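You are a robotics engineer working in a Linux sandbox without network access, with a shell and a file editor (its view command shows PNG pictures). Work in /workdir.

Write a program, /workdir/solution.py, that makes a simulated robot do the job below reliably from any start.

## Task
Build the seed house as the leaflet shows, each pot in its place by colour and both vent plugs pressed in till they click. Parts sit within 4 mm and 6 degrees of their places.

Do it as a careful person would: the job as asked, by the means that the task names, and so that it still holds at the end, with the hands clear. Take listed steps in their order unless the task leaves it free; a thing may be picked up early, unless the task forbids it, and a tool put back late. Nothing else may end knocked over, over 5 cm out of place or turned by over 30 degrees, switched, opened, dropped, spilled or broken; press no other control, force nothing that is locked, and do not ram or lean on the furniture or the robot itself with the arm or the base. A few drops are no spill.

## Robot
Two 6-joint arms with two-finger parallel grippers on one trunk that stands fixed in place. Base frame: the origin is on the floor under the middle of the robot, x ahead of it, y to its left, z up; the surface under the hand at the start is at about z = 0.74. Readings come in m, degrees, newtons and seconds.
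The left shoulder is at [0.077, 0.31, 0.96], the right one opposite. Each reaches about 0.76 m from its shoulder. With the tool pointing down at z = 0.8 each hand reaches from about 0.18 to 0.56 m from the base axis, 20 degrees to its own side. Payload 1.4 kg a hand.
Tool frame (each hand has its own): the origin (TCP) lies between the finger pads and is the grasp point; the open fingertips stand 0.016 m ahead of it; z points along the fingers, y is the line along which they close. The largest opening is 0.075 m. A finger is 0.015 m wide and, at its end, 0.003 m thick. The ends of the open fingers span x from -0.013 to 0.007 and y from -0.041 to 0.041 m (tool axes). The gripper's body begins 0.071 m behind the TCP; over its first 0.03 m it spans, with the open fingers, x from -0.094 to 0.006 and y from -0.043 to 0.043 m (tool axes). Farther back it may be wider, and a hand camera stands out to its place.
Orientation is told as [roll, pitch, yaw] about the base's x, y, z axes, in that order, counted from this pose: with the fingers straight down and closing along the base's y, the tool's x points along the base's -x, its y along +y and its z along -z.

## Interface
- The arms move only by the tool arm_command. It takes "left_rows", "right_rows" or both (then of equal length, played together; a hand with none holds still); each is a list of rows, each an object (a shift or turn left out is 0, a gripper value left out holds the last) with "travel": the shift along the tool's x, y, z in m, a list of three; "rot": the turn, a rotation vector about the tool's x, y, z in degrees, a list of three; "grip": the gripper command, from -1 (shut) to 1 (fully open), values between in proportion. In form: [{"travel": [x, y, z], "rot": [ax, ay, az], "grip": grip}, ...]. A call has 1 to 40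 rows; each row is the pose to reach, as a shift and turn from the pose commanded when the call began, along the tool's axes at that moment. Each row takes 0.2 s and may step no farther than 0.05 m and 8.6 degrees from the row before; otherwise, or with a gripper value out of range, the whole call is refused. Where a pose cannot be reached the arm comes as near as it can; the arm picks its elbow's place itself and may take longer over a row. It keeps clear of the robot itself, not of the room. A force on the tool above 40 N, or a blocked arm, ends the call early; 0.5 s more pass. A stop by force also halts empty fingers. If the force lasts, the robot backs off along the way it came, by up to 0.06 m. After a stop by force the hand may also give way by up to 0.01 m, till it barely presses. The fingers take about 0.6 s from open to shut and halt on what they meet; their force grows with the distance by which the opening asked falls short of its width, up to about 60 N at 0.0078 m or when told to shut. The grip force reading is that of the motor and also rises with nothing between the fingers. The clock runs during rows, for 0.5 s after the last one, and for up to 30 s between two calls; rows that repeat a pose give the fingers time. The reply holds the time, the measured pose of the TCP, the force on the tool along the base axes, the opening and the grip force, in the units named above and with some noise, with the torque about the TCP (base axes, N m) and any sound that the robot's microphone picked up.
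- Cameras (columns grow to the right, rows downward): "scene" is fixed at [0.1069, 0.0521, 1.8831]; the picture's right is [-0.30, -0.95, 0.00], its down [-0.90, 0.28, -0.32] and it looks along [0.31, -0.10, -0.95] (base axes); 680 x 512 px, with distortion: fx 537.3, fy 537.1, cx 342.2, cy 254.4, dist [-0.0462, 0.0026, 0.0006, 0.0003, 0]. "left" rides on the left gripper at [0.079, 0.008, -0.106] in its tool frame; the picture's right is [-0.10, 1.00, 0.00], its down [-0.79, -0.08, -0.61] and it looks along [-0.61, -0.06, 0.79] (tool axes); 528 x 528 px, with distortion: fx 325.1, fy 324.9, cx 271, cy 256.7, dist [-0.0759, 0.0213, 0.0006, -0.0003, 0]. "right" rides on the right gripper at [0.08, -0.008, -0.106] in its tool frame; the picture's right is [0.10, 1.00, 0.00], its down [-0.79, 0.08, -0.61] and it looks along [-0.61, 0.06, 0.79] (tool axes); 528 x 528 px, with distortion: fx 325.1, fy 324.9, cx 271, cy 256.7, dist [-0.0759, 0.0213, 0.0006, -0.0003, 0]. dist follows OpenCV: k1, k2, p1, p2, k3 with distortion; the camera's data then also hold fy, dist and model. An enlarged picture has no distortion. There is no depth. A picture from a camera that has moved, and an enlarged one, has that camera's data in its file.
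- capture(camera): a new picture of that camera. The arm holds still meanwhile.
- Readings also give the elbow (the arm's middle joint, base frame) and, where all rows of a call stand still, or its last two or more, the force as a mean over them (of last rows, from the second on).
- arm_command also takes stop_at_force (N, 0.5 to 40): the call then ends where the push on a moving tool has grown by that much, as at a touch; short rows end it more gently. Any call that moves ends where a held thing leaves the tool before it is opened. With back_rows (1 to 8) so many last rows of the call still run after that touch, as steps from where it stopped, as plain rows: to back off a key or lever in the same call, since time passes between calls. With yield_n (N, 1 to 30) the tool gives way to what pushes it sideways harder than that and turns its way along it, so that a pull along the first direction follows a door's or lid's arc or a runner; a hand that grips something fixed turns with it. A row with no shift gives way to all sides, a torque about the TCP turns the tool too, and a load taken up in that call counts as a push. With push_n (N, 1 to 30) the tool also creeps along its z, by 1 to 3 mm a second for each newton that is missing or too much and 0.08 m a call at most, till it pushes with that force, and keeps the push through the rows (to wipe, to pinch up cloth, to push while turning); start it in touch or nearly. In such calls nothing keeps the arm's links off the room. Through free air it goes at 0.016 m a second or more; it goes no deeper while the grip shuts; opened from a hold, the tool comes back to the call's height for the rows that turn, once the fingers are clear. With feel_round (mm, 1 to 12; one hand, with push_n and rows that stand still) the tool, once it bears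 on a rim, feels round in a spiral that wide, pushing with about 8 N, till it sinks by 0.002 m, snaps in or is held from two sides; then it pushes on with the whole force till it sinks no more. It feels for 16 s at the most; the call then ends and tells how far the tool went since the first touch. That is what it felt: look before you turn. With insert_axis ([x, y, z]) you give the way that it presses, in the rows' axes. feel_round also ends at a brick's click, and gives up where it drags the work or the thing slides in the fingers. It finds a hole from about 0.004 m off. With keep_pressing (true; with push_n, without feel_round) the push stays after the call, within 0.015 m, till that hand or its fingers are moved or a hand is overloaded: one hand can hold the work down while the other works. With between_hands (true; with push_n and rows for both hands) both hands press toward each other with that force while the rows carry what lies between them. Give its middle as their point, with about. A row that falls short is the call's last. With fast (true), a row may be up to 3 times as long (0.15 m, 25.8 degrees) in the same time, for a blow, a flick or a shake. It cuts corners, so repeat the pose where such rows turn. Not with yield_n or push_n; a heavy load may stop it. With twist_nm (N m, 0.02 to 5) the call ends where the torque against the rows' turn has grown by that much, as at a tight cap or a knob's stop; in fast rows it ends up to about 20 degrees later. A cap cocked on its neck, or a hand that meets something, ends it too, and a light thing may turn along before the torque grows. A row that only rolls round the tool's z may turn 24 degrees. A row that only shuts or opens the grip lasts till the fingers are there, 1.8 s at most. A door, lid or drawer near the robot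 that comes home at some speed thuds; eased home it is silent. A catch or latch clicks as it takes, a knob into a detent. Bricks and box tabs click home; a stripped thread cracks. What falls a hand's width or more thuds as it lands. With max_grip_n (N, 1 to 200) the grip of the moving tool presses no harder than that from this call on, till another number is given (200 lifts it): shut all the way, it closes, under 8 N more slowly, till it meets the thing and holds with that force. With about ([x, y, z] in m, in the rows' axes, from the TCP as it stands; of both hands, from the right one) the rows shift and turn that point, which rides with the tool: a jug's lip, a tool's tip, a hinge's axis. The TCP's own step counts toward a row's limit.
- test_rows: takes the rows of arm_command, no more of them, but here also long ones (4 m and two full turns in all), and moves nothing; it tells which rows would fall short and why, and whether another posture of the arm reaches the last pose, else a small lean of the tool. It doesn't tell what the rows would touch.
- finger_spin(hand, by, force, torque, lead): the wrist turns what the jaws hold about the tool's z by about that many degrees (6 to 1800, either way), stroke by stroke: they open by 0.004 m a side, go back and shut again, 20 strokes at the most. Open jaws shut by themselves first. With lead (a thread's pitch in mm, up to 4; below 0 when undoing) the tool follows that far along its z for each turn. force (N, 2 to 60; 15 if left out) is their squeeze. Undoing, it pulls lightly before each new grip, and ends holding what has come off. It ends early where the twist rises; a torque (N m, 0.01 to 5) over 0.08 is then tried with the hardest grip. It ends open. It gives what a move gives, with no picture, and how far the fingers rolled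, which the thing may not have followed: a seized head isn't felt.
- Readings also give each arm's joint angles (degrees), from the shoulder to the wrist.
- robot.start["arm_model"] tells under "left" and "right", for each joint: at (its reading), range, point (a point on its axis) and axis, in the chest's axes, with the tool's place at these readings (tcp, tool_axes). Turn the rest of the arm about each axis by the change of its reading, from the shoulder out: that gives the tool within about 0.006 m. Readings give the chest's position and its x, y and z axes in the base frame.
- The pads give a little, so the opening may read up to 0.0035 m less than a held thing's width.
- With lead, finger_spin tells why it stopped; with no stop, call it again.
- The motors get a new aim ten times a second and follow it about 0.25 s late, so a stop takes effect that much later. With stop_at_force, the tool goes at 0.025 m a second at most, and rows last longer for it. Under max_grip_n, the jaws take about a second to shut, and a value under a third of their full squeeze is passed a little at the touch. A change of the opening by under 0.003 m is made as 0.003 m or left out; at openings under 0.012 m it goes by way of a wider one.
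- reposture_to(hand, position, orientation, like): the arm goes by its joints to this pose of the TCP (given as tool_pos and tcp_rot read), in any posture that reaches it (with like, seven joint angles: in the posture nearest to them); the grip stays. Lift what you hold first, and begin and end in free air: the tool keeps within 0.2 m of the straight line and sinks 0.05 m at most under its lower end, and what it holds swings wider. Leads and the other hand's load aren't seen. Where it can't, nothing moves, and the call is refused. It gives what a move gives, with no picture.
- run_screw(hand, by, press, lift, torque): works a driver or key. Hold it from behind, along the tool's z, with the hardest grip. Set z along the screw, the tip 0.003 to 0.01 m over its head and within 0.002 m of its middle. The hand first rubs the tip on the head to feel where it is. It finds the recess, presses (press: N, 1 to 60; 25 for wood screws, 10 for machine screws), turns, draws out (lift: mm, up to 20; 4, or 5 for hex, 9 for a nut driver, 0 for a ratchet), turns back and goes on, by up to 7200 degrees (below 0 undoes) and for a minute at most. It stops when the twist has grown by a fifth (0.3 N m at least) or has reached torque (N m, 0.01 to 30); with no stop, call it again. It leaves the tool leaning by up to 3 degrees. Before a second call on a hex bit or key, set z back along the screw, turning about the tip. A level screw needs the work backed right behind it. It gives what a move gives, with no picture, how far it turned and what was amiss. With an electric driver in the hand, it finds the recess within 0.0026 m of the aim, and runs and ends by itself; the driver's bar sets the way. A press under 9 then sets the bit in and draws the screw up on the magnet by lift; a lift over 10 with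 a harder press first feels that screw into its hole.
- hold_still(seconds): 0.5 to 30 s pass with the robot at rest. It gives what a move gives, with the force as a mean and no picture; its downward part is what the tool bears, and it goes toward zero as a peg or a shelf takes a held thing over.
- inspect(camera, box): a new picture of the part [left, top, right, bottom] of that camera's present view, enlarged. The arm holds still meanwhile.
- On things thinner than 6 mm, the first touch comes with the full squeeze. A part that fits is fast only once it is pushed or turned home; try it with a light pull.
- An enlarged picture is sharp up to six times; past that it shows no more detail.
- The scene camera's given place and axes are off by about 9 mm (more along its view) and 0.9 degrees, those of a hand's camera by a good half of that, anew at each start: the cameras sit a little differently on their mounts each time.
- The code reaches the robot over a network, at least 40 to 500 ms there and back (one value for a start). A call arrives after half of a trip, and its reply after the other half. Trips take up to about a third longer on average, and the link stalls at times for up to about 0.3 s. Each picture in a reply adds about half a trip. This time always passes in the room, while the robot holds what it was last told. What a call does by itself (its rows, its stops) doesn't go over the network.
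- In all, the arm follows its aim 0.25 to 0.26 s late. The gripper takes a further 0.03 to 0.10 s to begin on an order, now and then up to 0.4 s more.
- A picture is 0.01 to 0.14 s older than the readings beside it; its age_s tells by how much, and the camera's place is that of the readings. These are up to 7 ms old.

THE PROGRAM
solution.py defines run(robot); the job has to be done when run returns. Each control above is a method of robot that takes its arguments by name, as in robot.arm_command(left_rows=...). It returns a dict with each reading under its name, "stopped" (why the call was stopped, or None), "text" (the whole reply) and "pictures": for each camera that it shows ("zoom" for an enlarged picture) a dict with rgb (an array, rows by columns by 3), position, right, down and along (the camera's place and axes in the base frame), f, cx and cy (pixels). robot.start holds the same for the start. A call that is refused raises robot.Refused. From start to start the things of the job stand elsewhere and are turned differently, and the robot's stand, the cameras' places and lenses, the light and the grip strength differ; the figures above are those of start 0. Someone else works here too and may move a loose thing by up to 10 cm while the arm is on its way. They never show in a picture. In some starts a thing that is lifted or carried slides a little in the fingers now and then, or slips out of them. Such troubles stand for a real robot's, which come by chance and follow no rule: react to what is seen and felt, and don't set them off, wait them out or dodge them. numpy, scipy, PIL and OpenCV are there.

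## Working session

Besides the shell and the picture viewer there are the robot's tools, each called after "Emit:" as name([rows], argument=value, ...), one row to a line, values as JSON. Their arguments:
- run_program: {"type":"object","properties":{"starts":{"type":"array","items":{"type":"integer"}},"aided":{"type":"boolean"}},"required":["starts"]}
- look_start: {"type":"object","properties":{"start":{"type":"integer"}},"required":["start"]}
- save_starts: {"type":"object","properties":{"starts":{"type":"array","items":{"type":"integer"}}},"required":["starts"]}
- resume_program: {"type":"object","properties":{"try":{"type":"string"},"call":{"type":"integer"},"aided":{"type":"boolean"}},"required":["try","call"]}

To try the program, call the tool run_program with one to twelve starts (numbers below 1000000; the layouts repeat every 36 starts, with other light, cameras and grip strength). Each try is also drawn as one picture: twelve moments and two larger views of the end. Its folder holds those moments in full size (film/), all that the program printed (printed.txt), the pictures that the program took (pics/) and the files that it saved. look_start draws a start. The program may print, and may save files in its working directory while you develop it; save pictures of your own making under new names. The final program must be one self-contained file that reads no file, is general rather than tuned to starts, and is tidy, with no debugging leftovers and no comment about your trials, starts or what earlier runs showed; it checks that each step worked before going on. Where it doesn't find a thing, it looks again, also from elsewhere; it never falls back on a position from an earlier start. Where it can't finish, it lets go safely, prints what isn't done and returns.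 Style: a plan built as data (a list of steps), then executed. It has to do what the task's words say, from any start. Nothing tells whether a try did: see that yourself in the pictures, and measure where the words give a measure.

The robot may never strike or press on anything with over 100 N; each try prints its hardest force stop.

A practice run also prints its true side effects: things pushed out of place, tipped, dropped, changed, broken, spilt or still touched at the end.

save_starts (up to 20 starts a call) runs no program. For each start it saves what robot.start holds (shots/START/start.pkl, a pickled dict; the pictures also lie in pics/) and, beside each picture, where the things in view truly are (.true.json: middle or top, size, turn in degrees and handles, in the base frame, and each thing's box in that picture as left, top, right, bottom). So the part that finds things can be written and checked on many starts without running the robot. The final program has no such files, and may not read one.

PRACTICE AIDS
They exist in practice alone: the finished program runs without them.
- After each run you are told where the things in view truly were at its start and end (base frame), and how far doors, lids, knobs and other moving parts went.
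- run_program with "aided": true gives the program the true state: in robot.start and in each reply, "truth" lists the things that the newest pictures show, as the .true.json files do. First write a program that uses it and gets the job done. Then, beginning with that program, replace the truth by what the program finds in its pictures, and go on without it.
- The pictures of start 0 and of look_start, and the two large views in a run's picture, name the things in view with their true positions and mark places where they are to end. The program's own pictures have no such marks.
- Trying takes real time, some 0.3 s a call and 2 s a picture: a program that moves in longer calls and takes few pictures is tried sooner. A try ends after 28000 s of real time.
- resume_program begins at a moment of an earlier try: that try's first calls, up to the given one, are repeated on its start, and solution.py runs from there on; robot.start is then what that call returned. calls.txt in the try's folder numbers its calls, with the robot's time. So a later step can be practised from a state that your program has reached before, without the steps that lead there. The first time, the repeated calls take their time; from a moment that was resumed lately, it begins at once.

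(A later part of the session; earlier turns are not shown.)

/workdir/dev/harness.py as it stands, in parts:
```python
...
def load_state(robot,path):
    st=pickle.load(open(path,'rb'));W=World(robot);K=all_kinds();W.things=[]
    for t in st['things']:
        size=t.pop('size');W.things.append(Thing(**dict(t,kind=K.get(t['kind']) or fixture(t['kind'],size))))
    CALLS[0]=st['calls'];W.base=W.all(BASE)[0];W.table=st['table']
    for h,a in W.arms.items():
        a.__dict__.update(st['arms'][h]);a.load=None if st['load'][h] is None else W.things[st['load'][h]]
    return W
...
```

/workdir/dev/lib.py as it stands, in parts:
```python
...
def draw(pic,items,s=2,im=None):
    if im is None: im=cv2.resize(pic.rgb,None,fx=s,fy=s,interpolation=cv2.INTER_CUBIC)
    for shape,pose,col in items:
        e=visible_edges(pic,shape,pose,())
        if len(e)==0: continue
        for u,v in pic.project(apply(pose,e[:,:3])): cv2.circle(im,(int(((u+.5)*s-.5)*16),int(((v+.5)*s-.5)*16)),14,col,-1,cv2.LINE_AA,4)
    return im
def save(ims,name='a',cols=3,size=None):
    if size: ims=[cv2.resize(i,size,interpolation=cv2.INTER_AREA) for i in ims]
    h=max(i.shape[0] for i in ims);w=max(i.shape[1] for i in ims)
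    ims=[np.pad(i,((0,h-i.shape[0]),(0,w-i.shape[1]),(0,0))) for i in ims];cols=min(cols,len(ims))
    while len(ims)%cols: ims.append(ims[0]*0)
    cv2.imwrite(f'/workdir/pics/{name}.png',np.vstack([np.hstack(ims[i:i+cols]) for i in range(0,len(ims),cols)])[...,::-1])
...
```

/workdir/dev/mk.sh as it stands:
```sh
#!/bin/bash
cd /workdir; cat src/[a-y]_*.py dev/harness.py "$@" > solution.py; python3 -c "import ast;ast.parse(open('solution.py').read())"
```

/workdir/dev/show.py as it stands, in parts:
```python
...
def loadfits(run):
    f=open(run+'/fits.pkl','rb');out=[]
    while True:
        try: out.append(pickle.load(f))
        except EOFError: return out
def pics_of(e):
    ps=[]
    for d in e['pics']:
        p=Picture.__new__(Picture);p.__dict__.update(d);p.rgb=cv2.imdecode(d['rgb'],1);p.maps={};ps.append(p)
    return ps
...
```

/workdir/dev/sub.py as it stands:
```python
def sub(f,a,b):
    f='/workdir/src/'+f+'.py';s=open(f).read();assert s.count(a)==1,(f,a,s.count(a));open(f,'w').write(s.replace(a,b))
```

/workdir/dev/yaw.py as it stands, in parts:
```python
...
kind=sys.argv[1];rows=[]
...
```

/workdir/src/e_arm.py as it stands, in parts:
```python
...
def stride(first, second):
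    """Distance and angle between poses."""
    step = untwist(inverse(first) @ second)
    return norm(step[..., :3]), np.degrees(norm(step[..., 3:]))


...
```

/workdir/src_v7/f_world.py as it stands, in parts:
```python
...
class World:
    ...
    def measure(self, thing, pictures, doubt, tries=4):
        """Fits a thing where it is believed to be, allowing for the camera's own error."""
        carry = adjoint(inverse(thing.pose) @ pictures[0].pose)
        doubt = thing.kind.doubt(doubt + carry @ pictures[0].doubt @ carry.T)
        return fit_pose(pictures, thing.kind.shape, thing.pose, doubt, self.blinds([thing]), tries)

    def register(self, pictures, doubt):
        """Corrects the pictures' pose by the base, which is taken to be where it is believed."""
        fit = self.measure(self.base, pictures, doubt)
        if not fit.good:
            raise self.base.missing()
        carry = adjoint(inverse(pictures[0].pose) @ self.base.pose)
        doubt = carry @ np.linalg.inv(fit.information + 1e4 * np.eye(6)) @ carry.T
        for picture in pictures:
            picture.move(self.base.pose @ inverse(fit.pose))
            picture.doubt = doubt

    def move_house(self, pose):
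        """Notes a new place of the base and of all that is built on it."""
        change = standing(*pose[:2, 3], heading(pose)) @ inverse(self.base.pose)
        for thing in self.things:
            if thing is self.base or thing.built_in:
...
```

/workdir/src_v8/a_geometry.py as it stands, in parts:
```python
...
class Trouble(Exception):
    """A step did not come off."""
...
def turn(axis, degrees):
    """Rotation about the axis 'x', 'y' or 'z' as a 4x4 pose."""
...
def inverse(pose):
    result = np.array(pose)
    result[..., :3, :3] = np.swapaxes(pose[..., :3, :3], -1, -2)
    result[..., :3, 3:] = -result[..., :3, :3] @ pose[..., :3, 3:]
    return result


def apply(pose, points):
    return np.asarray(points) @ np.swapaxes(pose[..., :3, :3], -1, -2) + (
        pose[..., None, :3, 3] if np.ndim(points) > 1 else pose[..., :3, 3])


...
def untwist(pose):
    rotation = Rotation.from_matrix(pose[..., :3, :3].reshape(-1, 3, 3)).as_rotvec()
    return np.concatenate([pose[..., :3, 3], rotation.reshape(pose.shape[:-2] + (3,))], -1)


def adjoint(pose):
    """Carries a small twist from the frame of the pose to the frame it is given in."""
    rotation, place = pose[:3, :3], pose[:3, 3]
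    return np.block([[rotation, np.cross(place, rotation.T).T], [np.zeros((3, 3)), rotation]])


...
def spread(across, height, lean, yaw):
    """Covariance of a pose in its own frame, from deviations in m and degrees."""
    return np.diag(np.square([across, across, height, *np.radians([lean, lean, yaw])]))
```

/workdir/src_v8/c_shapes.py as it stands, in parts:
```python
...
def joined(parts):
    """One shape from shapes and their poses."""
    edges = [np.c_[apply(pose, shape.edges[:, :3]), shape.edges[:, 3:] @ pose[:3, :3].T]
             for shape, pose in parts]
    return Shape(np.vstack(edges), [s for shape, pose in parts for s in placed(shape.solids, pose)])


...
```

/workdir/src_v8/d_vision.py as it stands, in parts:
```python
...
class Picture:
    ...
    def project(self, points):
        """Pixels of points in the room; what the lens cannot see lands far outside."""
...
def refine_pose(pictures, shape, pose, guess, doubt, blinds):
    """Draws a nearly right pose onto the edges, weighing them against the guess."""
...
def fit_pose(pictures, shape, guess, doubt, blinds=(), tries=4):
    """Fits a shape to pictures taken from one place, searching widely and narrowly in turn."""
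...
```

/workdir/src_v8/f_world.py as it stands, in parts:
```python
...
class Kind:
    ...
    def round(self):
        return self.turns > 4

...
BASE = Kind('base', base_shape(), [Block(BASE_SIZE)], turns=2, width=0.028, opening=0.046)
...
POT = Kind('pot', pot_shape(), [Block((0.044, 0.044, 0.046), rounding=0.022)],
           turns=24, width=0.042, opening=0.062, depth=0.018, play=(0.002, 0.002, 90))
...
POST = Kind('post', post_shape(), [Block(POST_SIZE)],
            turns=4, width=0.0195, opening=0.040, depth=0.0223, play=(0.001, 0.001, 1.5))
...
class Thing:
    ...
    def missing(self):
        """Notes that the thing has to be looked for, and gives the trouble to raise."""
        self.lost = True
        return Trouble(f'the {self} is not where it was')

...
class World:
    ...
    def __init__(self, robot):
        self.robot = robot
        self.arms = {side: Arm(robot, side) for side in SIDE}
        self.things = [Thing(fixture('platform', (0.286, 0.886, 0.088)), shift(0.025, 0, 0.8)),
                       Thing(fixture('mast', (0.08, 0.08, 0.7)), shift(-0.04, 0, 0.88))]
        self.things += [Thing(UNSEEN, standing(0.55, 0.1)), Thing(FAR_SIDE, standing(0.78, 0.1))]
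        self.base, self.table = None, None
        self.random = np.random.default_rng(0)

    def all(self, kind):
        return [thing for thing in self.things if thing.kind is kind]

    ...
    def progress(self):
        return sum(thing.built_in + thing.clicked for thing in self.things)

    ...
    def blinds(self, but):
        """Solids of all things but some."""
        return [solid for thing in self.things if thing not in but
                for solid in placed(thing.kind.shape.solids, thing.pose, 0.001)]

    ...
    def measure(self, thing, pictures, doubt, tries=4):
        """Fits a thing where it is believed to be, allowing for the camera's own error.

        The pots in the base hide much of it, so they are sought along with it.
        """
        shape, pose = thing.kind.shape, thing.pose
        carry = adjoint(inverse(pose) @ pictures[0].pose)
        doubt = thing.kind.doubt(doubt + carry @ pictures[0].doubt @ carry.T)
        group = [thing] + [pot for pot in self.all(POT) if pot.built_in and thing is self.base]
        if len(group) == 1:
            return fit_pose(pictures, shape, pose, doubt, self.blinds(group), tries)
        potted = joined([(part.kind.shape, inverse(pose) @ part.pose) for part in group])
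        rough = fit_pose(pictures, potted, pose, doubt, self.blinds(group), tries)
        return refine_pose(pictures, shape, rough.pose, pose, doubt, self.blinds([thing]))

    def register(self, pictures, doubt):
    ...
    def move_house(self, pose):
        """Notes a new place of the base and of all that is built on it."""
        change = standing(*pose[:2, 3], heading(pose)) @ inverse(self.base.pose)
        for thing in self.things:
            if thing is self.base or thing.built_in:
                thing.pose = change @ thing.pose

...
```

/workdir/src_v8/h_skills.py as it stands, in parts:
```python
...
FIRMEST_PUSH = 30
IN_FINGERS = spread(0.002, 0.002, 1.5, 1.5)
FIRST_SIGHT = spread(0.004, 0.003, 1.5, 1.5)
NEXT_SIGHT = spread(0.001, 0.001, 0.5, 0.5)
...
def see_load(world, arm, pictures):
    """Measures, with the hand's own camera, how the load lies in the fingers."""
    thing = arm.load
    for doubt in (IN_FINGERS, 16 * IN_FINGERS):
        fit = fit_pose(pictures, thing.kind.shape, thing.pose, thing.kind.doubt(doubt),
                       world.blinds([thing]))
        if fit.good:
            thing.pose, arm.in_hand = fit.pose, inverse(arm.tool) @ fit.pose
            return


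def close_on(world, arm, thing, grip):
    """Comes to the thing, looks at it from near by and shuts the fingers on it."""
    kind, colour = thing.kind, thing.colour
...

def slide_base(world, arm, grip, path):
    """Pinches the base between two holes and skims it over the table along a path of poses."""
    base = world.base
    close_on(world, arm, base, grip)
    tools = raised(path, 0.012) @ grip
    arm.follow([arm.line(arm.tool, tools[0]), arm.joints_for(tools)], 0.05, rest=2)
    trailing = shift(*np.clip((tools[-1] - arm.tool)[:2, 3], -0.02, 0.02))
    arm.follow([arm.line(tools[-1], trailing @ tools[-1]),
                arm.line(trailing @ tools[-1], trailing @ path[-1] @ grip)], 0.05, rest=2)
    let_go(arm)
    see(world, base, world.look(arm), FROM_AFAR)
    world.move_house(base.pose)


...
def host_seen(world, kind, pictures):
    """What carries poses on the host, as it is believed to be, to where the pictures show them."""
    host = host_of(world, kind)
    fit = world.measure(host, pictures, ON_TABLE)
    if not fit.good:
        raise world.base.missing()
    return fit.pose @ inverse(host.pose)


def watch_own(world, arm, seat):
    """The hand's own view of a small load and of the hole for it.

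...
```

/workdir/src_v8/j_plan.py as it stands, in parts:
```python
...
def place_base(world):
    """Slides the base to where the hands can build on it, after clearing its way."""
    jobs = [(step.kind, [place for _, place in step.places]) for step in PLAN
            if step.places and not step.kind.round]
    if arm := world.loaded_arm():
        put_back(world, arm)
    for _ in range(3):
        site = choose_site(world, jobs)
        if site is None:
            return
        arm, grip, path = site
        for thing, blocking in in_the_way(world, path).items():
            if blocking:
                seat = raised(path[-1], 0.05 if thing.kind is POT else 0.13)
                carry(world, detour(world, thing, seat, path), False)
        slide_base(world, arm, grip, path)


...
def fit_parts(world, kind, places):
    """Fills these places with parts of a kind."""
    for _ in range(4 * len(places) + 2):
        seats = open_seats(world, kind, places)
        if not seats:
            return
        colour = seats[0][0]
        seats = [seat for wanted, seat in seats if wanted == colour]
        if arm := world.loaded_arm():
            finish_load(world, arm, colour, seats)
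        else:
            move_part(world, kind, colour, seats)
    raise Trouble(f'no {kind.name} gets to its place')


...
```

```bash
cd /workdir; cat src/i_choices.py; grep -v "stops so far\| fit \|STATE\|  obs\|   dip" runs/050_start160/trace.txt | cut -c1-220 | head -70
```

```text
# ---------------------------------------------------------------- choosing hands, grips and places

def risk(spare, scale, slack):
    """A cost that is 1 with nothing to spare, fades with more, soars in the slack, then bars."""
    cost = np.exp(-np.maximum(spare, 0) / scale) - 6 * np.minimum(spare, 0) / slack
    return np.where(spare < -slack, np.inf, cost)


def joint_risk(arm, joints):
    spare = np.minimum(joints - arm.errors[:6] - JOINT_LOW, JOINT_HIGH - joints + arm.errors[:6])
    return risk(spare.min(0) - 3, 4, 1.5).sum(-1) + 0.03 * norm(joints[0, ..., 4:] / [60, 90]) ** 2


def reach(arm, kind, poses, grips, inserting):
    """By turn and grip, joint angles to and from a part in these poses, and their risk."""
    tools = kind.alike(poses[..., None, :, :])[..., None, :, :] @ grips
    lift = kind.depth + 0.02 if inserting else LIFT
    joints = arm.joints_for(np.array([tools, backed(tools), raised(tools, lift)]))
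    cost = joint_risk(arm, joints)
    if inserting:  # a nearly stretched arm is too clumsy for it
        cost += risk(joints[2, ..., 2] - (42 if kind in PANES else 28), 4, 8)
    return joints, cost


def obstruction(world, thing, pose, eyes):
    """The share of a thing's height that pots and posts hide from each of these eyes."""
    height = thing.kind.blocks[0].size[2]
    points = apply(pose, lattice([0], [0], np.linspace(0.3, 1, 4) * height))
    rays = points + np.linspace(0.1, 0.7, 9)[:, None, None, None] * (eyes[:, None] - points)
    return np.any([other.distance(rays) < 0.002 for other in world.resting([thing])
                   if other.kind in (POT, POST)], (0, 1)).mean(-1)


def mistrust(arm, tools):
    """A cost for tool poses like those in which this arm has had trouble."""
    strides = [stride(setback, tools) for setback in arm.setbacks]
    return sum(0.6 * np.exp(-(far / 0.1) ** 4 - (angle / 25) ** 2) for far, angle in strides)


def access(world, arm, thing, pose, grips, inserting=False):
    """The risk, by turn and grip, of having the hand at a thing that is in this pose."""
    joints, cost = reach(arm, thing.kind, pose, grips, inserting)
    usable = np.isfinite(cost)
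    at, before, above = joints[:, usable]
    gaps = [world.gaps(arm, station, thing.kind.opening, but=[thing])
            for station in (at, (at + before) / 2, before, above)]
    cost[usable] += risk(np.min(gaps, 0) - 0.0015, 0.003, 0.003).sum(0)
    if usable.any():
        cost[usable] += mistrust(arm, arm.tool_at(at))
        if not inserting:
            eyes = (arm.tool_at(before) @ arm.mount)[:, :3, 3]
            cost[usable] += 0.8 * obstruction(world, thing, pose, eyes) ** 2
    return cost


def awkwardness(grips):
    """A cost for grips that lean, lie off the middle or run across."""
    return (0.15 * (tilt(grips @ DOWN) / 45) ** 2 + 2 * norm(grips[:, :2, 3])
            + 0.4 * np.abs(grips[:, 0, 1]))


def rough_risks(world, kind, poses, inserting):
    """By arm, pose and grip, the risk to the joints alone at the best turn."""
    return np.array([np.concatenate([reach(arm, kind, chunk, kind.grips, inserting)[1].min(-2)
                                     for chunk in np.array_split(poses, len(poses) // 50 + 1)])
                     for arm in world.arms.values()])


def rough_transfers(kind, taking, placing):
    """The least risk, over arms and grips, from each place of taking to each of placing."""
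    return np.array([(start[:, None] + placing + awkwardness(kind.grips)).min((0, 2))
                     for start in taking.swapaxes(0, 1)])


def cheapest_matching(costs):
    """The least sum over all ways to give each column a row of its own."""
    rows, columns = costs.shape[:2]
    return np.min([sum(costs[row, column] for column, row in enumerate(chosen))
                   for chosen in itertools.permutations(range(rows), columns)], 0)


@dataclass
class Transfer:
    cost: float
    arm: Arm
    thing: Thing
    grip: np.ndarray
    goal: np.ndarray


def transfers(world, things, goals, inserting):
    """The best way to take each thing to each goal, as rows of things."""
    kind, options = things[0].kind, []
    grips = kind.alike(np.eye(4))[:, None] @ kind.grips
    for arm in world.arms.values():
        taking = [(thing, access(world, arm, thing, thing.pose, kind.grips)) for thing in things]
        placing = [(goal, access(world, arm, things[0], goal, kind.grips, inserting).min(0))
                   for goal in goals]
        options.append([])
        for (thing, start), (goal, end) in itertools.product(taking, placing):
            costs = start + end + awkwardness(kind.grips)
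            grip = grips[np.unravel_index(np.argmin(costs), costs.shape)]
            options[-1].append(Transfer(costs.min(), arm, thing, grip, goal))
    best = [min(both, key=lambda option: option.cost) for both in zip(*options)]
    return np.array(best).reshape(len(things), len(goals))


def best_turn(world, arm, goal, inserting):
    """Of the poses in which the load would look as in the goal, the one the arm does best."""
    costs = access(world, arm, arm.load, goal, inverse(arm.in_hand)[None], inserting)[:, 0]
    return costs.min(), arm.load.kind.alike(goal)[np.argmin(costs)]


def free_spots(world, thing, keep_off=()):
    """Poses on the bare table, well away from other things and from these poses of the base."""
    (near, right), (far, left) = world.table
    points = lattice(np.arange(near + 0.02, far - 0.02, 0.025),
                     np.arange(right + 0.02, left - 0.02, 0.025), [TABLE + 0.02])
    others = world.resting([thing]) + [Thing(BASE, pose) for pose in keep_off]
    room = np.min([other.distance(points) for other in others], 0)
    room -= max(thing.kind.blocks[0].size[:2]) / 2
    return standing(*points[room > 0.025, :2].T), np.exp((0.025 - room[room > 0.025]) / 0.015)


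def detour(world, thing, seat, keep_off=()):
    """The best transfer to a spot on the table from which the thing can be taken to the seat."""
    kind = thing.kind
    spots, costs = free_spots(world, thing, keep_off)
    there = rough_risks(world, kind, spots, False)
    costs += rough_transfers(kind, rough_risks(world, kind, thing.pose[None], False), there)[0]
    placing = np.array([access(world, arm, thing, seat, kind.grips, True).min(0, keepdims=True)
                        for arm in world.arms.values()])
    onward = rough_transfers(kind, there, placing)[:, 0]
    order = np.argsort(costs + onward)[:8]
    options = transfers(world, [thing], spots[order], False)[0] if len(order) else []
    for option, index in zip(options, order):
        option.cost += onward[index]
    return min(options, key=lambda option: option.cost, default=Transfer(np.inf, *[None] * 4))


def next_transfer(world, things, seats):
    """Which thing to take to which seat first, so that the others can follow."""
    kind = things[0].kind
    options = transfers(world, things, seats, True)
    taking = rough_risks(world, kind, np.array([thing.pose for thing in things]), False)
    later = rough_transfers(kind, taking, rough_risks(world, kind, np.array(seats), True))
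    ranks = [option.cost - 0.5 * norm(option.goal[:3, 3] - option.arm.root)
             + cheapest_matching(np.delete(np.delete(np.minimum(later, 5), row, 0), column, 1))
             for (row, column), option in np.ndenumerate(options)]
    return options.flat[np.argmin(ranks)]


def base_paths(start, goal):
    """Paths of poses to the goal, turning either way, early or late, straight or in a bow."""
    share = np.linspace(0, 1, 10)
    paces = [share, share ** 3, 1 - (1 - share) ** 3]
    (x, y), (ahead, aside) = start[:2, 3], (goal - start)[:2, 3]
    turning = (heading(goal) - heading(start)) % 180
    return np.array([standing(x + ahead * x_pace, y + aside * y_pace + bow * np.sin(np.pi * share),
                              heading(start) + angle * yaw_pace)
                     for bow in (0, 0.03, 0.06)
                     for angle in (turning, turning - 180) if abs(angle) < 125
                     for x_pace, y_pace, yaw_pace in itertools.product(paces, repeat=3)])


def in_the_way(world, paths):
    """For each small loose thing, which of the base's paths come too near it."""
    return {thing: BASE.blocks[0].distance(apply(inverse(paths), thing.pose[:3, 3])).min(-1) < 0.036
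            for thing in world.things if thing.kind.round and not thing.built_in}


def rough_site_costs(world, sites, jobs):
    """For each pose of the base, roughly the risk of taking these jobs' parts to their seats."""
    total = np.zeros(len(sites))
    for kind, places in reversed(jobs):
        live = np.flatnonzero(np.isfinite(total))
        taking = np.array([[access(world, arm, thing, thing.pose, kind.grips).min(0)
                            for thing in world.all(kind)] for arm in world.arms.values()])
        costs = [rough_transfers(kind, taking, rough_risks(world, kind, sites[live] @ place, True))
                 for place in places]
        total[live] += cheapest_matching(np.stack(costs, 1))
    return total


def site_cost(world, site, jobs):
    """The same for one pose, with the growing house in the hands' way."""
    world, total = world.with_only(world.things + [Thing(BASE, site)]), 0.0
    for kind, places in jobs:
        options = transfers(world, world.all(kind), site @ places, True)
        total += cheapest_matching(np.array([[option.cost for option in row] for row in options]))
        world.things = world.resting(world.all(kind))
        world.things += [Thing(kind, site @ place) for place in places]
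    return total


def base_gaps(things, poses, height=0.02):
    """By thing and pose of the base, the distance from the thing to the base's rim."""
    rim = apply(poses, frame_points(*BASE_SIZE[:2], height, 0.02))
    return np.array([thing.distance(rim).min(-1) for thing in things])


def choose_slide(world, goal, fixed):
    """The cost and the arm, grip and path of the best way to slide the base to this pose."""
    paths = base_paths(world.base.pose, goal)
    gaps = base_gaps(fixed, paths)
    wanted = np.minimum(gaps[..., :1] + 0.002 * np.arange(paths.shape[1]) - 0.002, 0.012)
    paths = paths[(gaps > wanted).all((0, 2))]
    costs = (0.2 * sum(in_the_way(world, paths).values())
             + stride(paths[:, :-1], paths[:, 1:])[0].sum(1)
             + np.ptp(np.unwrap(heading(paths), period=360), 1) / 500)
    grips = (BASE.alike(np.eye(4))[:, None] @ BASE.grips).reshape(-1, 4, 4)
    loose = [thing for thing in world.things if thing not in fixed]
    best = np.inf, None
    for index, arm in itertools.product(np.argsort(costs)[:4], world.arms.values()):
        tools = paths[index][:, None] @ grips
        joints = arm.joints_for(np.concatenate([tools, backed(tools[[0, -1]])]))
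        risks = costs[index] + 0.5 * (joint_risk(arm, joints) + awkwardness(grips))
        for grip in np.argsort(risks)[:6]:
            if (risks[grip] < best[0]
                    and world.gaps(arm, joints[:, grip], BASE.opening, but=loose).min() > 0.01):
                best = risks[grip], (arm, grips[grip], paths[index])
    return best


def choose_site(world, jobs):
    """How the base had best be slid: an arm, its grip and a path, or None to leave it."""
    fixed = [thing for thing in world.resting([world.base]) if not thing.kind.round]
    sites = standing(*lattice(np.arange(0.26, 0.53, 0.015), np.arange(-0.16, 0.23, 0.02),
                              np.arange(0, 180, 10)).T)
    sites = np.concatenate([[world.base.pose], sites])
    edge = world.table[0][0]
    overhang = np.maximum(edge - apply(sites, rectangle(*BASE_SIZE[:2]))[..., 0].min(1), 0)
    usable = (overhang < 0.55 * (sites[:, 0, 3] - edge)) & (base_gaps(fixed, sites).min(0) > 0.012)
    usable[0] = True
    sites, overhang = sites[usable], overhang[usable]
    crowding = np.exp(-base_gaps(fixed, sites, 0.09) / 0.015).T @ [
        0.3 if thing.kind in MARKS else 3 for thing in fixed]
    nuisance = 40 * overhang + crowding
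    cleared = world.with_only(fixed)
    costs = rough_site_costs(cleared, sites, jobs) + nuisance
    best, checked = (site_cost(cleared, sites[0], jobs) + nuisance[0], None), 0
    for index in np.argsort(costs)[:150]:
        if costs[index] + 0.5 < best[0] and (checked < 5 or best[0] > costs[index] + 2):
            cost, slide = choose_slide(world, sites[index], fixed)
            if costs[index] + 0.4 + cost < best[0]:
                cost += site_cost(cleared, sites[index], jobs) + nuisance[index] + 0.4
                best, checked = min(best, (cost, slide), key=lambda option: option[0]), checked + 1
    return best[1]


   0 STEP learn how the cameras sit cpu 0
   4 STEP find the base cpu 1
   7 STEP learn the arms' errors cpu 2
  32 STEP find the parts cpu 13
  52 STEP find the base's front cpu 23
  54 STEP set the base within reach cpu 24
  54 SLIDE left [ 0.5  -0.01] -15.0 [ 0.35 -0.04] 0.0 lean 15.0
  59   closed 0.0279 off [ 1.2  0.  -1.6  0.  -0.3  0.1]
  61   let go [ 5.8 -2.6  4.1] [-1.   1.   1.3 -0.5 -1.6 -0.2]
  64   slid [ 2.4  0.6  0.  -0.   0.   1.7]
  64 STEP set the back row of pots cpu 59
  64 TAKE blue pot left cost 0.08 lean 0 [0.29 0.14] -> [ 0.29 -0.01  0.75]
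  68   closed 0.0422 off [ 2.6 -1.5  2.2 -0.1 -0.7 -0. ]
  72   TROUBLE the base is not where it was
  78   FOUND base [0.289, -0.034, 0.74] 0.0
  90    home True [-1.4  0.6  2.3  0.5  0.6  0. ]
  90   let go [ 0.8 -2.4  4.4] [ 0.3  0.8  1.5 -2.1  0.4 -0. ]
  93   SEATED blue pot [-0.7  0.4  1.4 -1.1 -0.5 -0. ]
  93 TAKE orange pot left cost 0.09 lean 0 [0.41 0.18] -> [ 0.29 -0.    0.75]
  97   closed 0.0424 off [ 2.9 -1.7  1.7 -0.  -0.5  0.2]
 107    home True [-0.1  0.3 -0.5  0.1  0.1 -0.1]
 107   let go [-0.4 -0.8  4.3] [ 0.2  0.9  0.7 -0.8 -0.3  0.2]
 110   SEATED orange pot [-0.3  0.7 -0.5 -0.3  0.1 -0. ]
 110 TAKE yellow pot left cost 0.09 lean 0 [0.46 0.26] -> [ 0.35 -0.    0.75]
 114   closed 0.0422 off [ 2.4  0.   1.1 -0.  -0.3  0.3]
 124    home True [-0.3  1.  -0.8  0.  -0.   0. ]
 124   let go [-1.4 -0.3  2.7] [ 0.   1.1  0.3 -0.4 -0.3  0.4]
 127   SEATED yellow pot [-0.3  0.7 -0.4 -0.5  0.1 -0. ]
 127 STEP set the front row of pots cpu 78
 127 TAKE yellow pot left cost 0.29 lean 10 [0.32 0.29] -> [ 0.23 -0.07  0.75]
 131   closed 0.0422 off [ 2.3 -0.6  0.7 -0.  -0.3  0.1]
 142   TROUBLE the base is not where it was
 147   FOUND base [0.287, -0.031, 0.742] 0.0
 156    home True [-0.9 -0.9  3.5  0.1  0.4 -0. ]
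 156   let go [ 1.4 -2.4  4.9] [ 0.2  1.   1.4 -1.6 -0.1  0.4]
 159   TROUBLE the base is not where it was
 161   SEATED yellow pot [-0.6 -0.  -0.4 -0.3 -0.5  0. ]
 161 TAKE blue pot left cost 0.24 lean 0 [0.39 0.26] -> [ 0.29 -0.06  0.75]
 165   closed 0.0424 off [ 4.  -1.1  2.6 -0.3 -0.6  0.3]
 175    home True [ 0.2 -1.2  1.3 -0.2  0.5 -0.1]
 175   let go [ 2.  -4.9  4.5] [-0.1  0.8  1.3 -1.6  0.2 -0.3]
 178   SEATED blue pot [-0.1 -0.9  0.9  0.7 -1.3 -0. ]
 178 TAKE orange pot left cost 0.23 lean 0 [0.49 0.17] -> [ 0.35 -0.06  0.75]
 182   closed 0.042 off [ 2.  -0.5  2.4 -0.2 -0.4  0.3]
 192    home True [-0.2 -0.6  0.7 -0.3  0.2 -0.1]
 192   let go [ 1.1 -3.6  5.1] [ 0.3  0.9  1.1 -1.3  0.3  0.3]
 195   SEATED orange pot [ 0.1 -0.4  1.5  0.6 -1.  -0. ]
 195 STEP stand the posts in their sockets cpu 104
 195 TAKE post right cost 0.03 lean 15 [ 0.41 -0.4 ] -> [0.39 0.05 0.75]
 200   closed 0.0193 off [-2.7  0.   2.8 -0.3  0.5 -0.1]
 210    home True [-0.3  0.2  1.5  0.   0.1 -0.2]
 210   let go [1.5 1.8 4.2] [-0.2  1.1  0.8 -0.9  0.6 -0.6]
 213   SEATED post [-0.3  0.3  0.1  0.1  0.3  0.2]
 213 TAKE post right cost 0.01 lean 10 [ 0.46 -0.41] -> [ 0.39 -0.1   0.75]
 217   closed 0.0193 off [-1.7  0.   2.4 -0.2  0.5  0.2]
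 228    home True [-2.2 -0.7 -1.7  0.1  0.3  0.1]
 228   let go [1.3 0.9 2.9] [-0.3  0.6  0.9 -0.3  0.7  0.5]
 231   SEATED post [-0.6  1.  -1.1  0.   0.1  0.3]
 231 TAKE post right cost 0.21 lean 0 [ 0.51 -0.42] -> [ 0.18 -0.11  0.75]
 235   closed 0.0193 off [-0.  -0.3  0.1  0.1 -0.1  0.3]
 245    home True [ 0.7 -1.9  0.2 -0.1  0.1 -0.1]
 245   let go [3.1 0.9 7.3] [ 0.3  0.7  1.2 -0.9 -0.3  0.4]
 248   SEATED post [-0.   0.   0.3  0.2 -0.3  0. ]
 248 TAKE post right cost 0.56 lean 20 [ 0.56 -0.43] -> [0.26 0.16 0.74]
 252   closed 0.0191 off [ 1.9 -0.   0.1 -0.1 -0.2 -0.2]
 258   let go [1.3 2.7 5.2] [ 0.1  1.4  0.8 -1.6 -0.4 -0.3]
 261 TAKE post left cost 0.53 lean 0 [0.26 0.16] -> [0.18 0.04 0.75]
 266   closed 0.0193 off [ 0.   3.8  2.1  0.7 -0.2  0.4]
 277   ! arm_command None ["left hand out of reach, approached as far as the arm can: row 1 (row 1: the arm would meet the robot's body; short by 0.008 m and 2.0 degrees)"]
 278   TROUBLE the left arm fell short: out of reach
```

```bash
cd /workdir; for r in runs/0{2,3,4,5}*; do [ -f $r/trace.txt ] && grep -H "FOUND" $r/trace.txt | cut -c6-110; done | head -60; python3 - <<'E'
import glob,re
# pots etc. whose close look showed a big offset
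for f in sorted(glob.glob('runs/0[345]*/trace.txt')):
    L=open(f).read().split('\n')
    for i,l in enumerate(L):
        m=re.match(r'\s*(\d+)\s+fit (pot|plug|roof|base|\?) ([\d.]+) \d+ \[(.*?)\]',l)
        if m and int(m[1])>55 and float(m[3])>.55:
            v=[float(x) for x in m[4].split()]
            if max(abs(v[0]),abs(v[1]))>13: print(f[5:-10],l[:90])
E
```

```text
033_start7/trace.txt: 191   FOUND post [0.208, -0.417, 0.74] 0.0
033_start7/trace.txt: 324   FOUND post [0.205, -0.447, 0.74] 0.0
033_start7/trace.txt: 356   FOUND post [0.231, -0.546, 0.74] 0.0
033_start7/trace.txt: 406   FOUND post [0.214, -0.203, 0.74] 0.0
034_start37/trace.txt: 678   FOUND plug [0.34, -0.01, 0.869] 0.0
034_start43/trace.txt: 367   FOUND long pane [0.448, -0.309, 0.746] 0.0
034_start43/trace.txt: 373   FOUND long pane [0.442, -0.309, 0.746] 1.0
034_start43/trace.txt: 379   FOUND long pane [0.445, -0.311, 0.746] 1.0
034_start43/trace.txt: 385   FOUND long pane [0.443, -0.312, 0.746] 1.0
034_start43/trace.txt: 391   FOUND long pane [0.444, -0.309, 0.746] 1.0
034_start43/trace.txt: 397   FOUND long pane [0.445, -0.311, 0.746] 1.0
034_start43/trace.txt: 403   FOUND long pane [0.446, -0.312, 0.747] 0.0
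034_start43/trace.txt: 574   FOUND short pane [0.449, -0.286, 0.746] 0.0
034_start43/trace.txt: 580   FOUND short pane [0.45, -0.285, 0.747] 1.0
034_start43/trace.txt: 586   FOUND short pane [0.444, -0.286, 0.747] 1.0
034_start43/trace.txt: 592   FOUND short pane [0.447, -0.286, 0.747] 1.0
034_start43/trace.txt: 598   FOUND short pane [0.445, -0.288, 0.746] 1.0
034_start47/trace.txt: 750   FOUND roof [0.513, 0.599, 0.74] 0.0
034_start55/trace.txt: 624   FOUND plug [0.396, 0.147, 0.869] 0.0
034_start56/trace.txt: 505   FOUND plug [0.448, 0.42, 0.74] 0.0
039_start101/trace.txt: 425   FOUND roof [0.445, 0.373, 0.74] 0.0
039_start48/trace.txt: 454   FOUND base [0.363, 0.001, 0.739] 0.0
039_start61/trace.txt:  83   FOUND blue pot [0.423, 0.441, 0.74] 0.0
039_start79/trace.txt: 136   FOUND blue pot [0.256, 0.239, 0.74] 0.0
039_start94/trace.txt: 136   FOUND blue pot [0.336, 0.223, 0.74] 0.0
050_start146/trace.txt: 104   FOUND orange pot [0.389, 0.288, 0.74] 0.0
050_start149/trace.txt: 473   FOUND base [0.337, -0.021, 0.739] 0.0
050_start152/trace.txt: 469   FOUND plug [0.615, 0.274, 0.74] 0.0
050_start160/trace.txt:  78   FOUND base [0.289, -0.034, 0.74] 0.0
050_start160/trace.txt: 147   FOUND base [0.287, -0.031, 0.742] 0.0
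050_start160/trace.txt: 284   FOUND base [0.288, -0.033, 0.742] 0.0
032_start31   86       fit ? 0.71 605 [ 1.2 13.2 -0.2 -0.  -0.1  4. ] #84
```

```bash
cd /workdir; cat > /tmp/e.py <<'E'
exec(open('dev/sub.py').read())
sub('h_skills','''    """Measures, with the hand's own camera, how the load lies in the fingers."""
    thing = arm.load
    for doubt in (IN_FINGERS, 16 * IN_FINGERS):
        fit = fit_pose(pictures, thing.kind.shape, thing.pose, thing.kind.doubt(doubt),
                       world.blinds([thing]))
''','''    """Measures, with the hand's own camera, how the load lies in the fingers.

    A post's turn hardly shows, but its sides lie flat against the pads.
    """
    thing = arm.load
    doubt = thing.kind.doubt(spread(0.002, 0.002, 1.5, 0.15 if thing.kind is POST else 1.5))
    if thing.kind is POST:
        askew = np.degrees(np.arctan2(arm.in_hand[1, 1], arm.in_hand[1, 0]))
        thing.pose = thing.pose @ turn('z', (askew + 45) % 90 - 45)
    for width in (1, 16):
        fit = fit_pose(pictures, thing.kind.shape, thing.pose, width * doubt, world.blinds([thing]))
''')
sub('h_skills','''IN_FINGERS = spread(0.002, 0.002, 1.5, 1.5)
''','')
sub('h_skills','''        raise world.base.missing()
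    return fit.pose @ inverse(host.pose)
''','''        raise world.base.missing()
    if host is world.base and stride(fit.pose, host.pose)[0] > 0.015:
        world.move_house(fit.pose)
        raise Trouble('the base has moved')
    return fit.pose @ inverse(host.pose)
''')
sub('f_world','''        """Fits a thing where it is believed to be, allowing for the camera's own error.

        The pots in the base hide much of it, so they are sought along with it.
        """
        shape, pose = thing.kind.shape, thing.pose
        carry = adjoint(inverse(pose) @ pictures[0].pose)
        doubt = thing.kind.doubt(doubt + carry @ pictures[0].doubt @ carry.T)
        group = [thing] + [pot for pot in self.all(POT) if pot.built_in and thing is self.base]
        if len(group) == 1:
            return fit_pose(pictures, shape, pose, doubt, self.blinds(group), tries)
        potted = joined([(part.kind.shape, inverse(pose) @ part.pose) for part in group])
        rough = fit_pose(pictures, potted, pose, doubt, self.blinds(group), tries)
        return refine_pose(pictures, shape, rough.pose, pose, doubt, self.blinds([thing]))
''','''        """Fits a thing where it is believed to be, allowing for the camera's own error."""
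        carry = adjoint(inverse(thing.pose) @ pictures[0].pose)
        doubt = thing.kind.doubt(doubt + carry @ pictures[0].doubt @ carry.T)
        if thing is self.base:
            return self.measure_base(pictures, doubt)
        return fit_pose(pictures, thing.kind.shape, thing.pose, doubt, self.blinds([thing]), tries)

    def measure_base(self, pictures, doubt):
        """Seeks the base along with its pots, which hide much of it, and wider if it fits badly."""
        pose, group = self.base.pose, [self.base] + [pot for pot in self.all(POT) if pot.built_in]
        potted = joined([(part.kind.shape, inverse(pose) @ part.pose) for part in group])
        rough = fit_pose(pictures, potted, pose, doubt, self.blinds(group))
        if rough.agreement < 0.6:
            wide = fit_pose(pictures, potted, pose, doubt + spread(0.012, 0, 0, 0),
                            self.blinds(group))
            rough = wide if wide.agreement > rough.agreement + 0.05 else rough
        fit = refine_pose(pictures, BASE.shape, rough.pose, pose, doubt, self.blinds([self.base]))
        fit.good &= rough.agreement > 0.45
        return fit
''')
sub('f_world','''        self.base, self.table = None, None
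''','''        self.base, self.site, self.table = None, None, None
''')
sub('j_plan','''        if site is None:
            return
        arm, grip, path = site
''','''        if site is None:
            break
        arm, grip, path = site
''')
sub('j_plan','''        slide_base(world, arm, grip, path)

''','''        slide_base(world, arm, grip, path)
    world.site = world.base.pose

''')
sub('j_plan','''    """Fills these places with parts of a kind."""
    for _ in range(4 * len(places) + 2):
''','''    """Fills these places with parts of a kind; an empty base that was moved is set anew first."""
    if not world.progress() and stride(world.site, world.base.pose)[0] > 0.015:
        place_base(world)
    for _ in range(4 * len(places) + 2):
''')
E
python3 /tmp/e.py; grep -n "def joined" -A12 src/c_shapes.py; grep -n "class Shape" -A28 src/c_shapes.py; awk 'length>100' src/*.py; cat dev/t53.py /tmp/w.py; python3 dev/yaw.py post 050 | tail -30
```

```text
78:def joined(parts):
79-    """One shape from shapes and their poses."""
80-    edges = [np.c_[apply(pose, shape.edges[:, :3]), shape.edges[:, 3:] @ pose[:3, :3].T]
81-             for shape, pose in parts]
82-    return Shape(np.vstack(edges), [s for shape, pose in parts for s in placed(shape.solids, pose)])
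83-
84-
85-def round_shape(cones, circles, plain=False):
86-    """From cut cones (lower and upper radius, lower and upper height) and sharp circles."""
87-    solids = [hull(np.vstack([circle(r0, z=z0, count=16), circle(r1, z=z1, count=16)])[:, :3])
88-              for r0, r1, z0, z1 in cones]
89-    return Shape(np.vstack([circle(r, z=z) for r, z in circles]), solids, cones, plain=plain)
90-
58:class Shape:
59-    """A kind of part, in a frame at the middle of its underside."""
60-    edges: np.ndarray  # rows of a point and a direction
61-    solids: list       # convex pieces that hide what is behind them
62-    cones: tuple = ()  # round pieces, whose outlines depend on the eye
63-    green: tuple = ()  # points inside thin green bars, which edges alone easily mistake
64-    plain: bool = False  # its inner edges hardly show
65-
66-    def seen_edges(self, eye):
67-        edges = [self.edges]
68-        for low_radius, high_radius, low, high in self.cones:
69-            radius = low_radius + (high_radius - low_radius) * (eye[2] - low) / (high - low)
70-            cos = radius / max(norm(eye[:2]), 1e-6)
71-            for side in (-1, 1) if abs(cos) < 0.95 else ():
72-                angle = np.arctan2(eye[1], eye[0]) + side * np.arccos(cos)
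73-                out = np.array([np.cos(angle), np.sin(angle)])
74-                edges.append(stroke([*low_radius * out, low], [*high_radius * out, high], 0.003))
75-        return np.vstack(edges)
76-
77-
78-def joined(parts):
79-    """One shape from shapes and their poses."""
80-    edges = [np.c_[apply(pose, shape.edges[:, :3]), shape.edges[:, 3:] @ pose[:3, :3].T]
81-             for shape, pose in parts]
82-    return Shape(np.vstack(edges), [s for shape, pose in parts for s in placed(shape.solids, pose)])
83-
84-
85-def round_shape(cones, circles, plain=False):
86-    """From cut cones (lower and upper radius, lower and upper height) and sharp circles."""
def run(robot):
    R=Counted(robot);R.start=robot.start|robot.hold_still(seconds=0.5)
    W=load_state(R,'/workdir/runs/%s.pkl'%WHICH)
    for step in PLAN[9:11]: attempt(W,step)
WHICH='046_start110/s472'
050_start142 183 25 4 [ 1.3 -0.7  2.3 -0.7  0.7  2.1]
050_start142 286 10 5 [ 2.6 -0.9 -0.4 -0.9  0.4  2.9]
050_start142 336 10 3 [ 1.5 -0.5 -1.1 -0.7  0.4  2.4]
050_start142 372 20 3 [ 5.2 -0.8  1.4 -0.8  0.6  1.8]
050_start146 192 35 3 [ 2.2 -0.6  4.4 -0.5  0.6 -0.1]
050_start149 187 25 5 [ 2.2 -1.1  4.  -0.4  0.8 -0. ]
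050_start152 167 45 3 [-0.5 -0.4  3.1 -0.3  0.2  0.4]
050_start154 197 25 7 [-5.9  0.5  6.1  1.   0.1  1.4]
050_start154 268 10 3 [-2.7  0.7  5.5  1.2  0.6  2.1]
050_start154 325 25 3 [-0.2  0.8  0.7  0.9  0.3 -1.1]
050_start157 159 5 15 [ 4.8  0.7  0.2 -0.2  0.1  3.6]
050_start157 294 25 16 [ 0.6  1.   3.2 -1.1 -0.9  3.2]
050_start160 327 0 3 [-2.9 -0.5  0.9  0.   0.5  1.7]
050_start167 206 30 22 [-1.  -0.6  6.3 -0.4  0.7  0. ]
050_start167 1454 10 11 [ 0.  -0.6  6.6 -0.5 -0.3  0.4]
49 [ 0.   -0.45  2.06 -0.3   0.17  0.35] [2.52 0.72 2.68 0.53 0.6  1.14]
0 0.5 25 2.72
0.5 1 10 1.0
1 1.5 4 3.0
1.5 2 4 2.25
2 9 6 7.67
```

```bash
cd /workdir; sed -i "s/W.table=st\['table'\]/W.table=st['table'];W.site=W.base.pose/" dev/harness.py; grep -v "stops so far\| fit \|STATE" runs/050_start154/trace.txt | grep -B14 -A6 "force\|! arm" | cut -c1-200 | head -60; grep -h "TROUBLE" runs/050_start1{40,42,44,46,49,50,52,54,57,64}/trace.txt runs/046*/trace.txt | cut -c6- | sort | uniq -c
```

```text
 322   let go [1.9 1.5 6. ] [ 0.4  1.1  1.7 -2.2  0.1 -0.6]
 325   SEATED post [ 0.4 -1.2  2.4 -0.3  1.3  0.5]
 325 TAKE post right cost 0.06 lean 25 [ 0.57 -0.46] -> [ 0.25 -0.13  0.75]
 329   closed 0.0194 off [-0.1  0.   0.3 -0.   0.2 -0.1]
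 333    obs [ 3.3 -4.9 19.4 -1.2 -0.6 -0.1] new [ 0.4 -0.1  0. ] miss [ 12.  -17.5   0.1] 
 338    obs [-5.   3.8  7.7  1.4  1.1 -1.3] new [0.1 0.1 0.4] miss [-1.5 -1.1 -0.9] 
 344    obs [-3.3  3.9  7.5  1.4  1.1 -1.1] new [ 0.2 -0.1  0.3] miss [ 0.1 -0.9 -0.7] 
 345    dip [-4.5 -2.1  1.4]
 346    obs [ 0.4 -0.5 -1.  -0.7 -0.5 -1. ] new [-0.1 -0.1  0.1] miss [-0.1  0.1 -0.7] 
 354    obs [-2.9  2.8  5.8  0.9  0.8 -0.3] new [ 0.  -0.1 -0.2] miss [-0.3 -1.  -0.2] 
 355    dip [-2.9 -3.4  4.3]
 356    obs [ 1.2 -0.3 -1.4 -1.1 -0.5 -0.2] new [ 0.  -0.1  0.1] miss [ 0.6  0.7 -0.1] 
 362    obs [-4.6  2.6  6.8  1.   0.5  0.3] new [ 0.  -0.2  0.1] miss [-1.5 -1.8  0.2] 
 365    obs [-3.1  4.   8.2  1.   0.2  0.1] new [ 0.1 -0.   0.1] miss [ 0.7 -1.2  0.1] 
 367   TROUBLE the right arm fell short: stopped in row 2 (right hand): the force on the tool passed its limit at 40 N (the readings are from after the stop); the commanded pose is now the measured on
 371    obs [-0.2 -0.1 18.7 -0.2 -0.1  2.1] new [-0.1 -0.5 -0.3] miss [10.  10.1  1.3] 
 378    obs [-4.2 -4.4  7.8 -1.4  1.1  0.5] new [ 0.1 -0.1  0.8] miss [ 0.1 -0.   0.3] 
 379    dip [-2.2 -1.   1.2]
 380    obs [ 0.7  0.4 -4.8  0.4 -0.9  0.3] new [ 0.3 -0.   0.1] miss [-2.1 -2.4  0.2] IN
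 381    home True [ 0.   0.2  2.2 -0.1 -0.4 -0.1]
 381   let go [0.6 1.1 8.5] [ 0.7  1.2  1.3 -1.6 -0.9  0.7]
      1   TROUBLE not found: pot
      2   TROUBLE the base is not where it was
      1   TROUBLE the fingers have missed the plug
      1   TROUBLE the left arm fell short: out of reach
      1   TROUBLE the long pane does not go in
      1   TROUBLE the orange pot is not where it was
      2   TROUBLE the post does not go in
      1   TROUBLE the right arm fell short: stopped in row 2 (right hand): the force on the tool passed its limit at 40 N (the readings are from after the stop); the commanded pose is now the measured one
      7   TROUBLE the short pane does not go in
      1   TROUBLE the short pane does not sit in its place
```

```bash
cd /workdir; cat dev/dryall.sh; sed -n 1,200p dev/dry.py | cut -c1-200 | head -70
```

```text
#!/bin/bash
cd /workdir; export OMP_NUM_THREADS=1 OPENBLAS_NUM_THREADS=1
echo "$@" | tr ' ' '\n' | timeout 560 xargs -P2 -n3 python3 dev/dry.py 2>&1 | sort -n | sed -E 's/ p[ol][LR]0\.[0-5]\/[0-9]+ / /g;s/ p[ol][LR]0\.[0-5]\/[0-9]+ / /g;s/ p[ol][LR]0\.[0-5]\/[0-9]+ / /g;s/\[0.[0-9]+,0.[0-9],0.[012]\]//g'
exec(open('/workdir/dev/lib.py').read())
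KN={v.name:v for v in list(globals().values()) if isinstance(v,Kind)}
class FakeRobot:
    def __init__(s,n): s.start=pickle.load(open(f'/workdir/shots/{n%36}/start.pkl','rb'))
def layout(s):
    W=World(FakeRobot(s));rng=np.random.default_rng(s)
    if s>=24:
        st=pickle.load(open(f'runs/032_start{s}/survey.pkl','rb'));T=[(t['kind'],t['pose']) for t in st['things'][2:]]
    else: T=pickle.load(open(f'dev/found{s}.pkl','rb'))
    W.things=W.things[:2]+[Thing(KN[n],p) for n,p in T];W.base=W.all(BASE)[0]
    for p,c in zip(W.all(POT),rng.permutation(2*list(HUES))): p.colour=str(c)
    points = np.vstack([apply(thing.pose, thing.kind.balls()[:, :3]) for thing in W.things if thing.kind in GROUPS and thing.kind is not LEAFLET])
    W.table = points[:, :2].min(0), points[:, :2].max(0)
    if s<24:
        E=pickle.load(open('dev/edges2.pkl','rb'));W.table[0][0]=E[s]
    else: W.table[0][0]=min(W.table[0][0],np.nanmin(pickle.load(open('dev/layouts.pkl','rb'))[s][1]))
    if s==12: W.things.remove(min(W.all(POT),key=lambda p:p.pose[1,3]));W.things.append(Thing(POT,standing(.3,.22),0,[c for c in HUES if sum(p.colour==c for p in W.all(POT))<2][0]))
    return W
OUT=[]
def send(self,aims,opening=None):
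    aims=np.array(aims);r=joint_room(aims).min()
    if r<0: OUT.append(f'LIMIT{r:.0f}')
    self.aim=aims[-1];self.read=aims[-1].copy();self.clicks+=1
    if opening is not None: self.opening=opening
    if self.load: self.load.pose=self.tool@self.in_hand
Arm.send=send;Arm.leading=lambda self,j:self.readings_for(j);Arm.holds=lambda self:True
World.look=lambda *a,**k:[None]
def see(*a): return 0
def see_load(*a): pass
def hue(*a): return 0
def name_colours(*a): pass
def seen_offset(world,eye,thing,seat): thing.pose=seat;return np.eye(4)
def work_in(arm,observe):
    m=raised(SEAT[0],arm.load.kind.depth);arm.slide_to(m@inverse(arm.in_hand));push_home(arm,m)
SEAT=[0];_insert=insert
def insert(world,arm,seat): SEAT[0]=seat;_insert(world,arm,seat)
_carry=carry
def carry(world,t,ins):
    if t.arm: OUT.append(f"{t.thing.kind.name[:2]}{t.arm.side[0].upper()}{t.cost:.1f}/{tilt(t.grip@DOWN)*np.sign(1e-9-t.grip[2,0]):.0f}")
    if len(OUT)>40: raise Trouble('loop')
    _carry(world,t,ins)
_sd=set_down
def set_down(*a): OUT[-1]+='>T';_sd(*a)
_sb=slide_base
def slide_base(world,arm,grip,path):
    OUT.append(f"BASE{arm.side[0].upper()}({path[0,0,3]:.2f},{path[0,1,3]:.2f},{heading(path[0]):.0f})>({path[-1,0,3]:.2f},{path[-1,1,3]:.2f},{heading(path[-1]):.0f})");_sb(world,arm,grip,path)
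_st=station
def station(world,eye,seat,points,but,liking):
    _st(world,eye,seat,points,but,liking);e=(eye.tool@eye.mount)[:3,3];d=points.mean(0)-e
    OUT[-1]+=f"[{norm(d):.2f},{abs(unit(d)@seat[:3,1]):.1f},{hidden(e,points,world.blinds([world.other(eye).load,*but])+world.other(eye).solids()).mean():.1f}]"
    L=apply(inverse(eye.tool@eye.mount),points);u,v=L[:,0]/L[:,2],L[:,1]/L[:,2];fr=((np.abs(u)<.68)&(v>-.68)&(v<.5*np.abs(u)-.16)).mean()
    if fr<1: OUT[-1]+=f'fr{fr:.2f}'

if __name__=='__main__':
  for s in map(int,sys.argv[1:]):
    W=layout(s);OUT.clear();t0=time.time()
    for step in PLAN[5:]:
        try: step.carry_out(W)
        except (Trouble,IndexError) as t:
            OUT.append(f'!!!{step.text[-12:]}: {t}')
            if not isinstance(t,IndexError): break
        if step is PLAN[5]: OUT.append('t%.0f'%(time.time()-t0))
    print(s,*OUT,'t%.0f'%(time.time()-t0),flush=True)
```

```bash
cd /workdir; dev/dryall.sh 16 3 | cut -c1-400; python3 - <<'E'
import sys
sys.argv=['x'];__name__='x'
exec(open('/workdir/dev/show.py').read())
np.set_printoptions(precision=1,suppress=True,linewidth=170)
# post yaw handling on logged in-hand fits
F=loadfits('runs/050_start157')
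n=0
for i,e in enumerate(F):
    if e['kind']=='post' and e['guess'][2,3]>0.76 and n<14:
        n+=1;print(i,round(e['agreement'],2),untwist(inverse(e['guess'])@e['fit'])*np.r_[[1000]*3,[57.3]*3])
E
dev/mk.sh dev/full.py
```

```text
3 BASER(0.52,0.07,4)>(0.35,-0.06,90) t26 poR0.0/10 loR0.1/30 loR0.1/25 shR0.1/30 shR0.1/25 roL0.1/20fr0.75 t35
16 BASEL(0.50,-0.01,164)>(0.35,-0.04,180) t35 poR0.0/10 loR0.1/25 loR0.0/15 shR0.2/35 shR0.0/15 roL0.1/20 t47
107 0.85 [ 2.1  0.8 -2.1 -0.1 -0.   3.2]
108 0.86 [-0.2 -0.1 -1.2 -0.1  0.3  0.7]
110 0.82 [ 0.   0.  -0.2 -0.   0.5 -0. ]
112 0.85 [ 0.  -0.  -0.5  0.  -0.2  0. ]
114 0.87 [ 0.3  0.   0.2  0.  -0.2 -0. ]
116 0.86 [-0.1 -0.   0.  -0.   0.1 -0. ]
118 0.87 [ 0.1  0.   0.1  0.  -0.1  0.1]
120 0.86 [-0.1 -0.  -0.1  0.   0.1 -0.1]
122 0.87 [-0.   0.   0.  -0.  -0.   0.1]
124 0.82 [-0.2 -0.   0.4 -0.   0.3 -0. ]
126 0.83 [ 0.   0.  -0.2 -0.   0.1 -0. ]
128 0.88 [ 0.2  0.  -0.2  0.  -0.3  0.1]
130 0.84 [-0.  -0.  -0.1 -0.   0.1 -0.1]
132 0.82 [-0.6 -0.  -0.5 -0.1  0.7 -0. ]
```

```bash
cd /workdir; python3 - <<'E'
import sys
sys.argv=['x'];__name__='x'
exec(open('/workdir/dev/show.py').read())
F=loadfits('runs/050_start157');e=F[110];p=pics_of(e)[0];p.blinds=p.blinds+e['blinds'];sh=POST.shape
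g=e['fit']@turn('z',-3.6)
f=fit_pose([p],sh,g,spread(.002,.002,1.5,.15),[])
print(f.agreement,f.points,e['agreement'],untwist(inverse(e['fit'])@f.pose)*np.r_[[1000]*3,[57.3]*3])
ims=[]
for P in (None,e['fit'],f.pose):
    im=draw(p,[] if P is None else [(sh,P,(255,0,255))],4)
    u=p.project(apply(e['fit'],sh.edges[:,:3]))*4;c=(u.min(0)+u.max(0))/2;h=int(np.ptp(u,axis=0).max()*.6+30)
    ims.append(cv2.resize(cv2.getRectSubPix(im,(2*h,2*h),tuple(c)),(528,528),interpolation=cv2.INTER_AREA))
save(ims,'a',3)
E
```

```text
0.7371428571428571 175 0.8248587570621468 [-0.632 -0.588  0.792  0.096 -0.226 -3.609]
```

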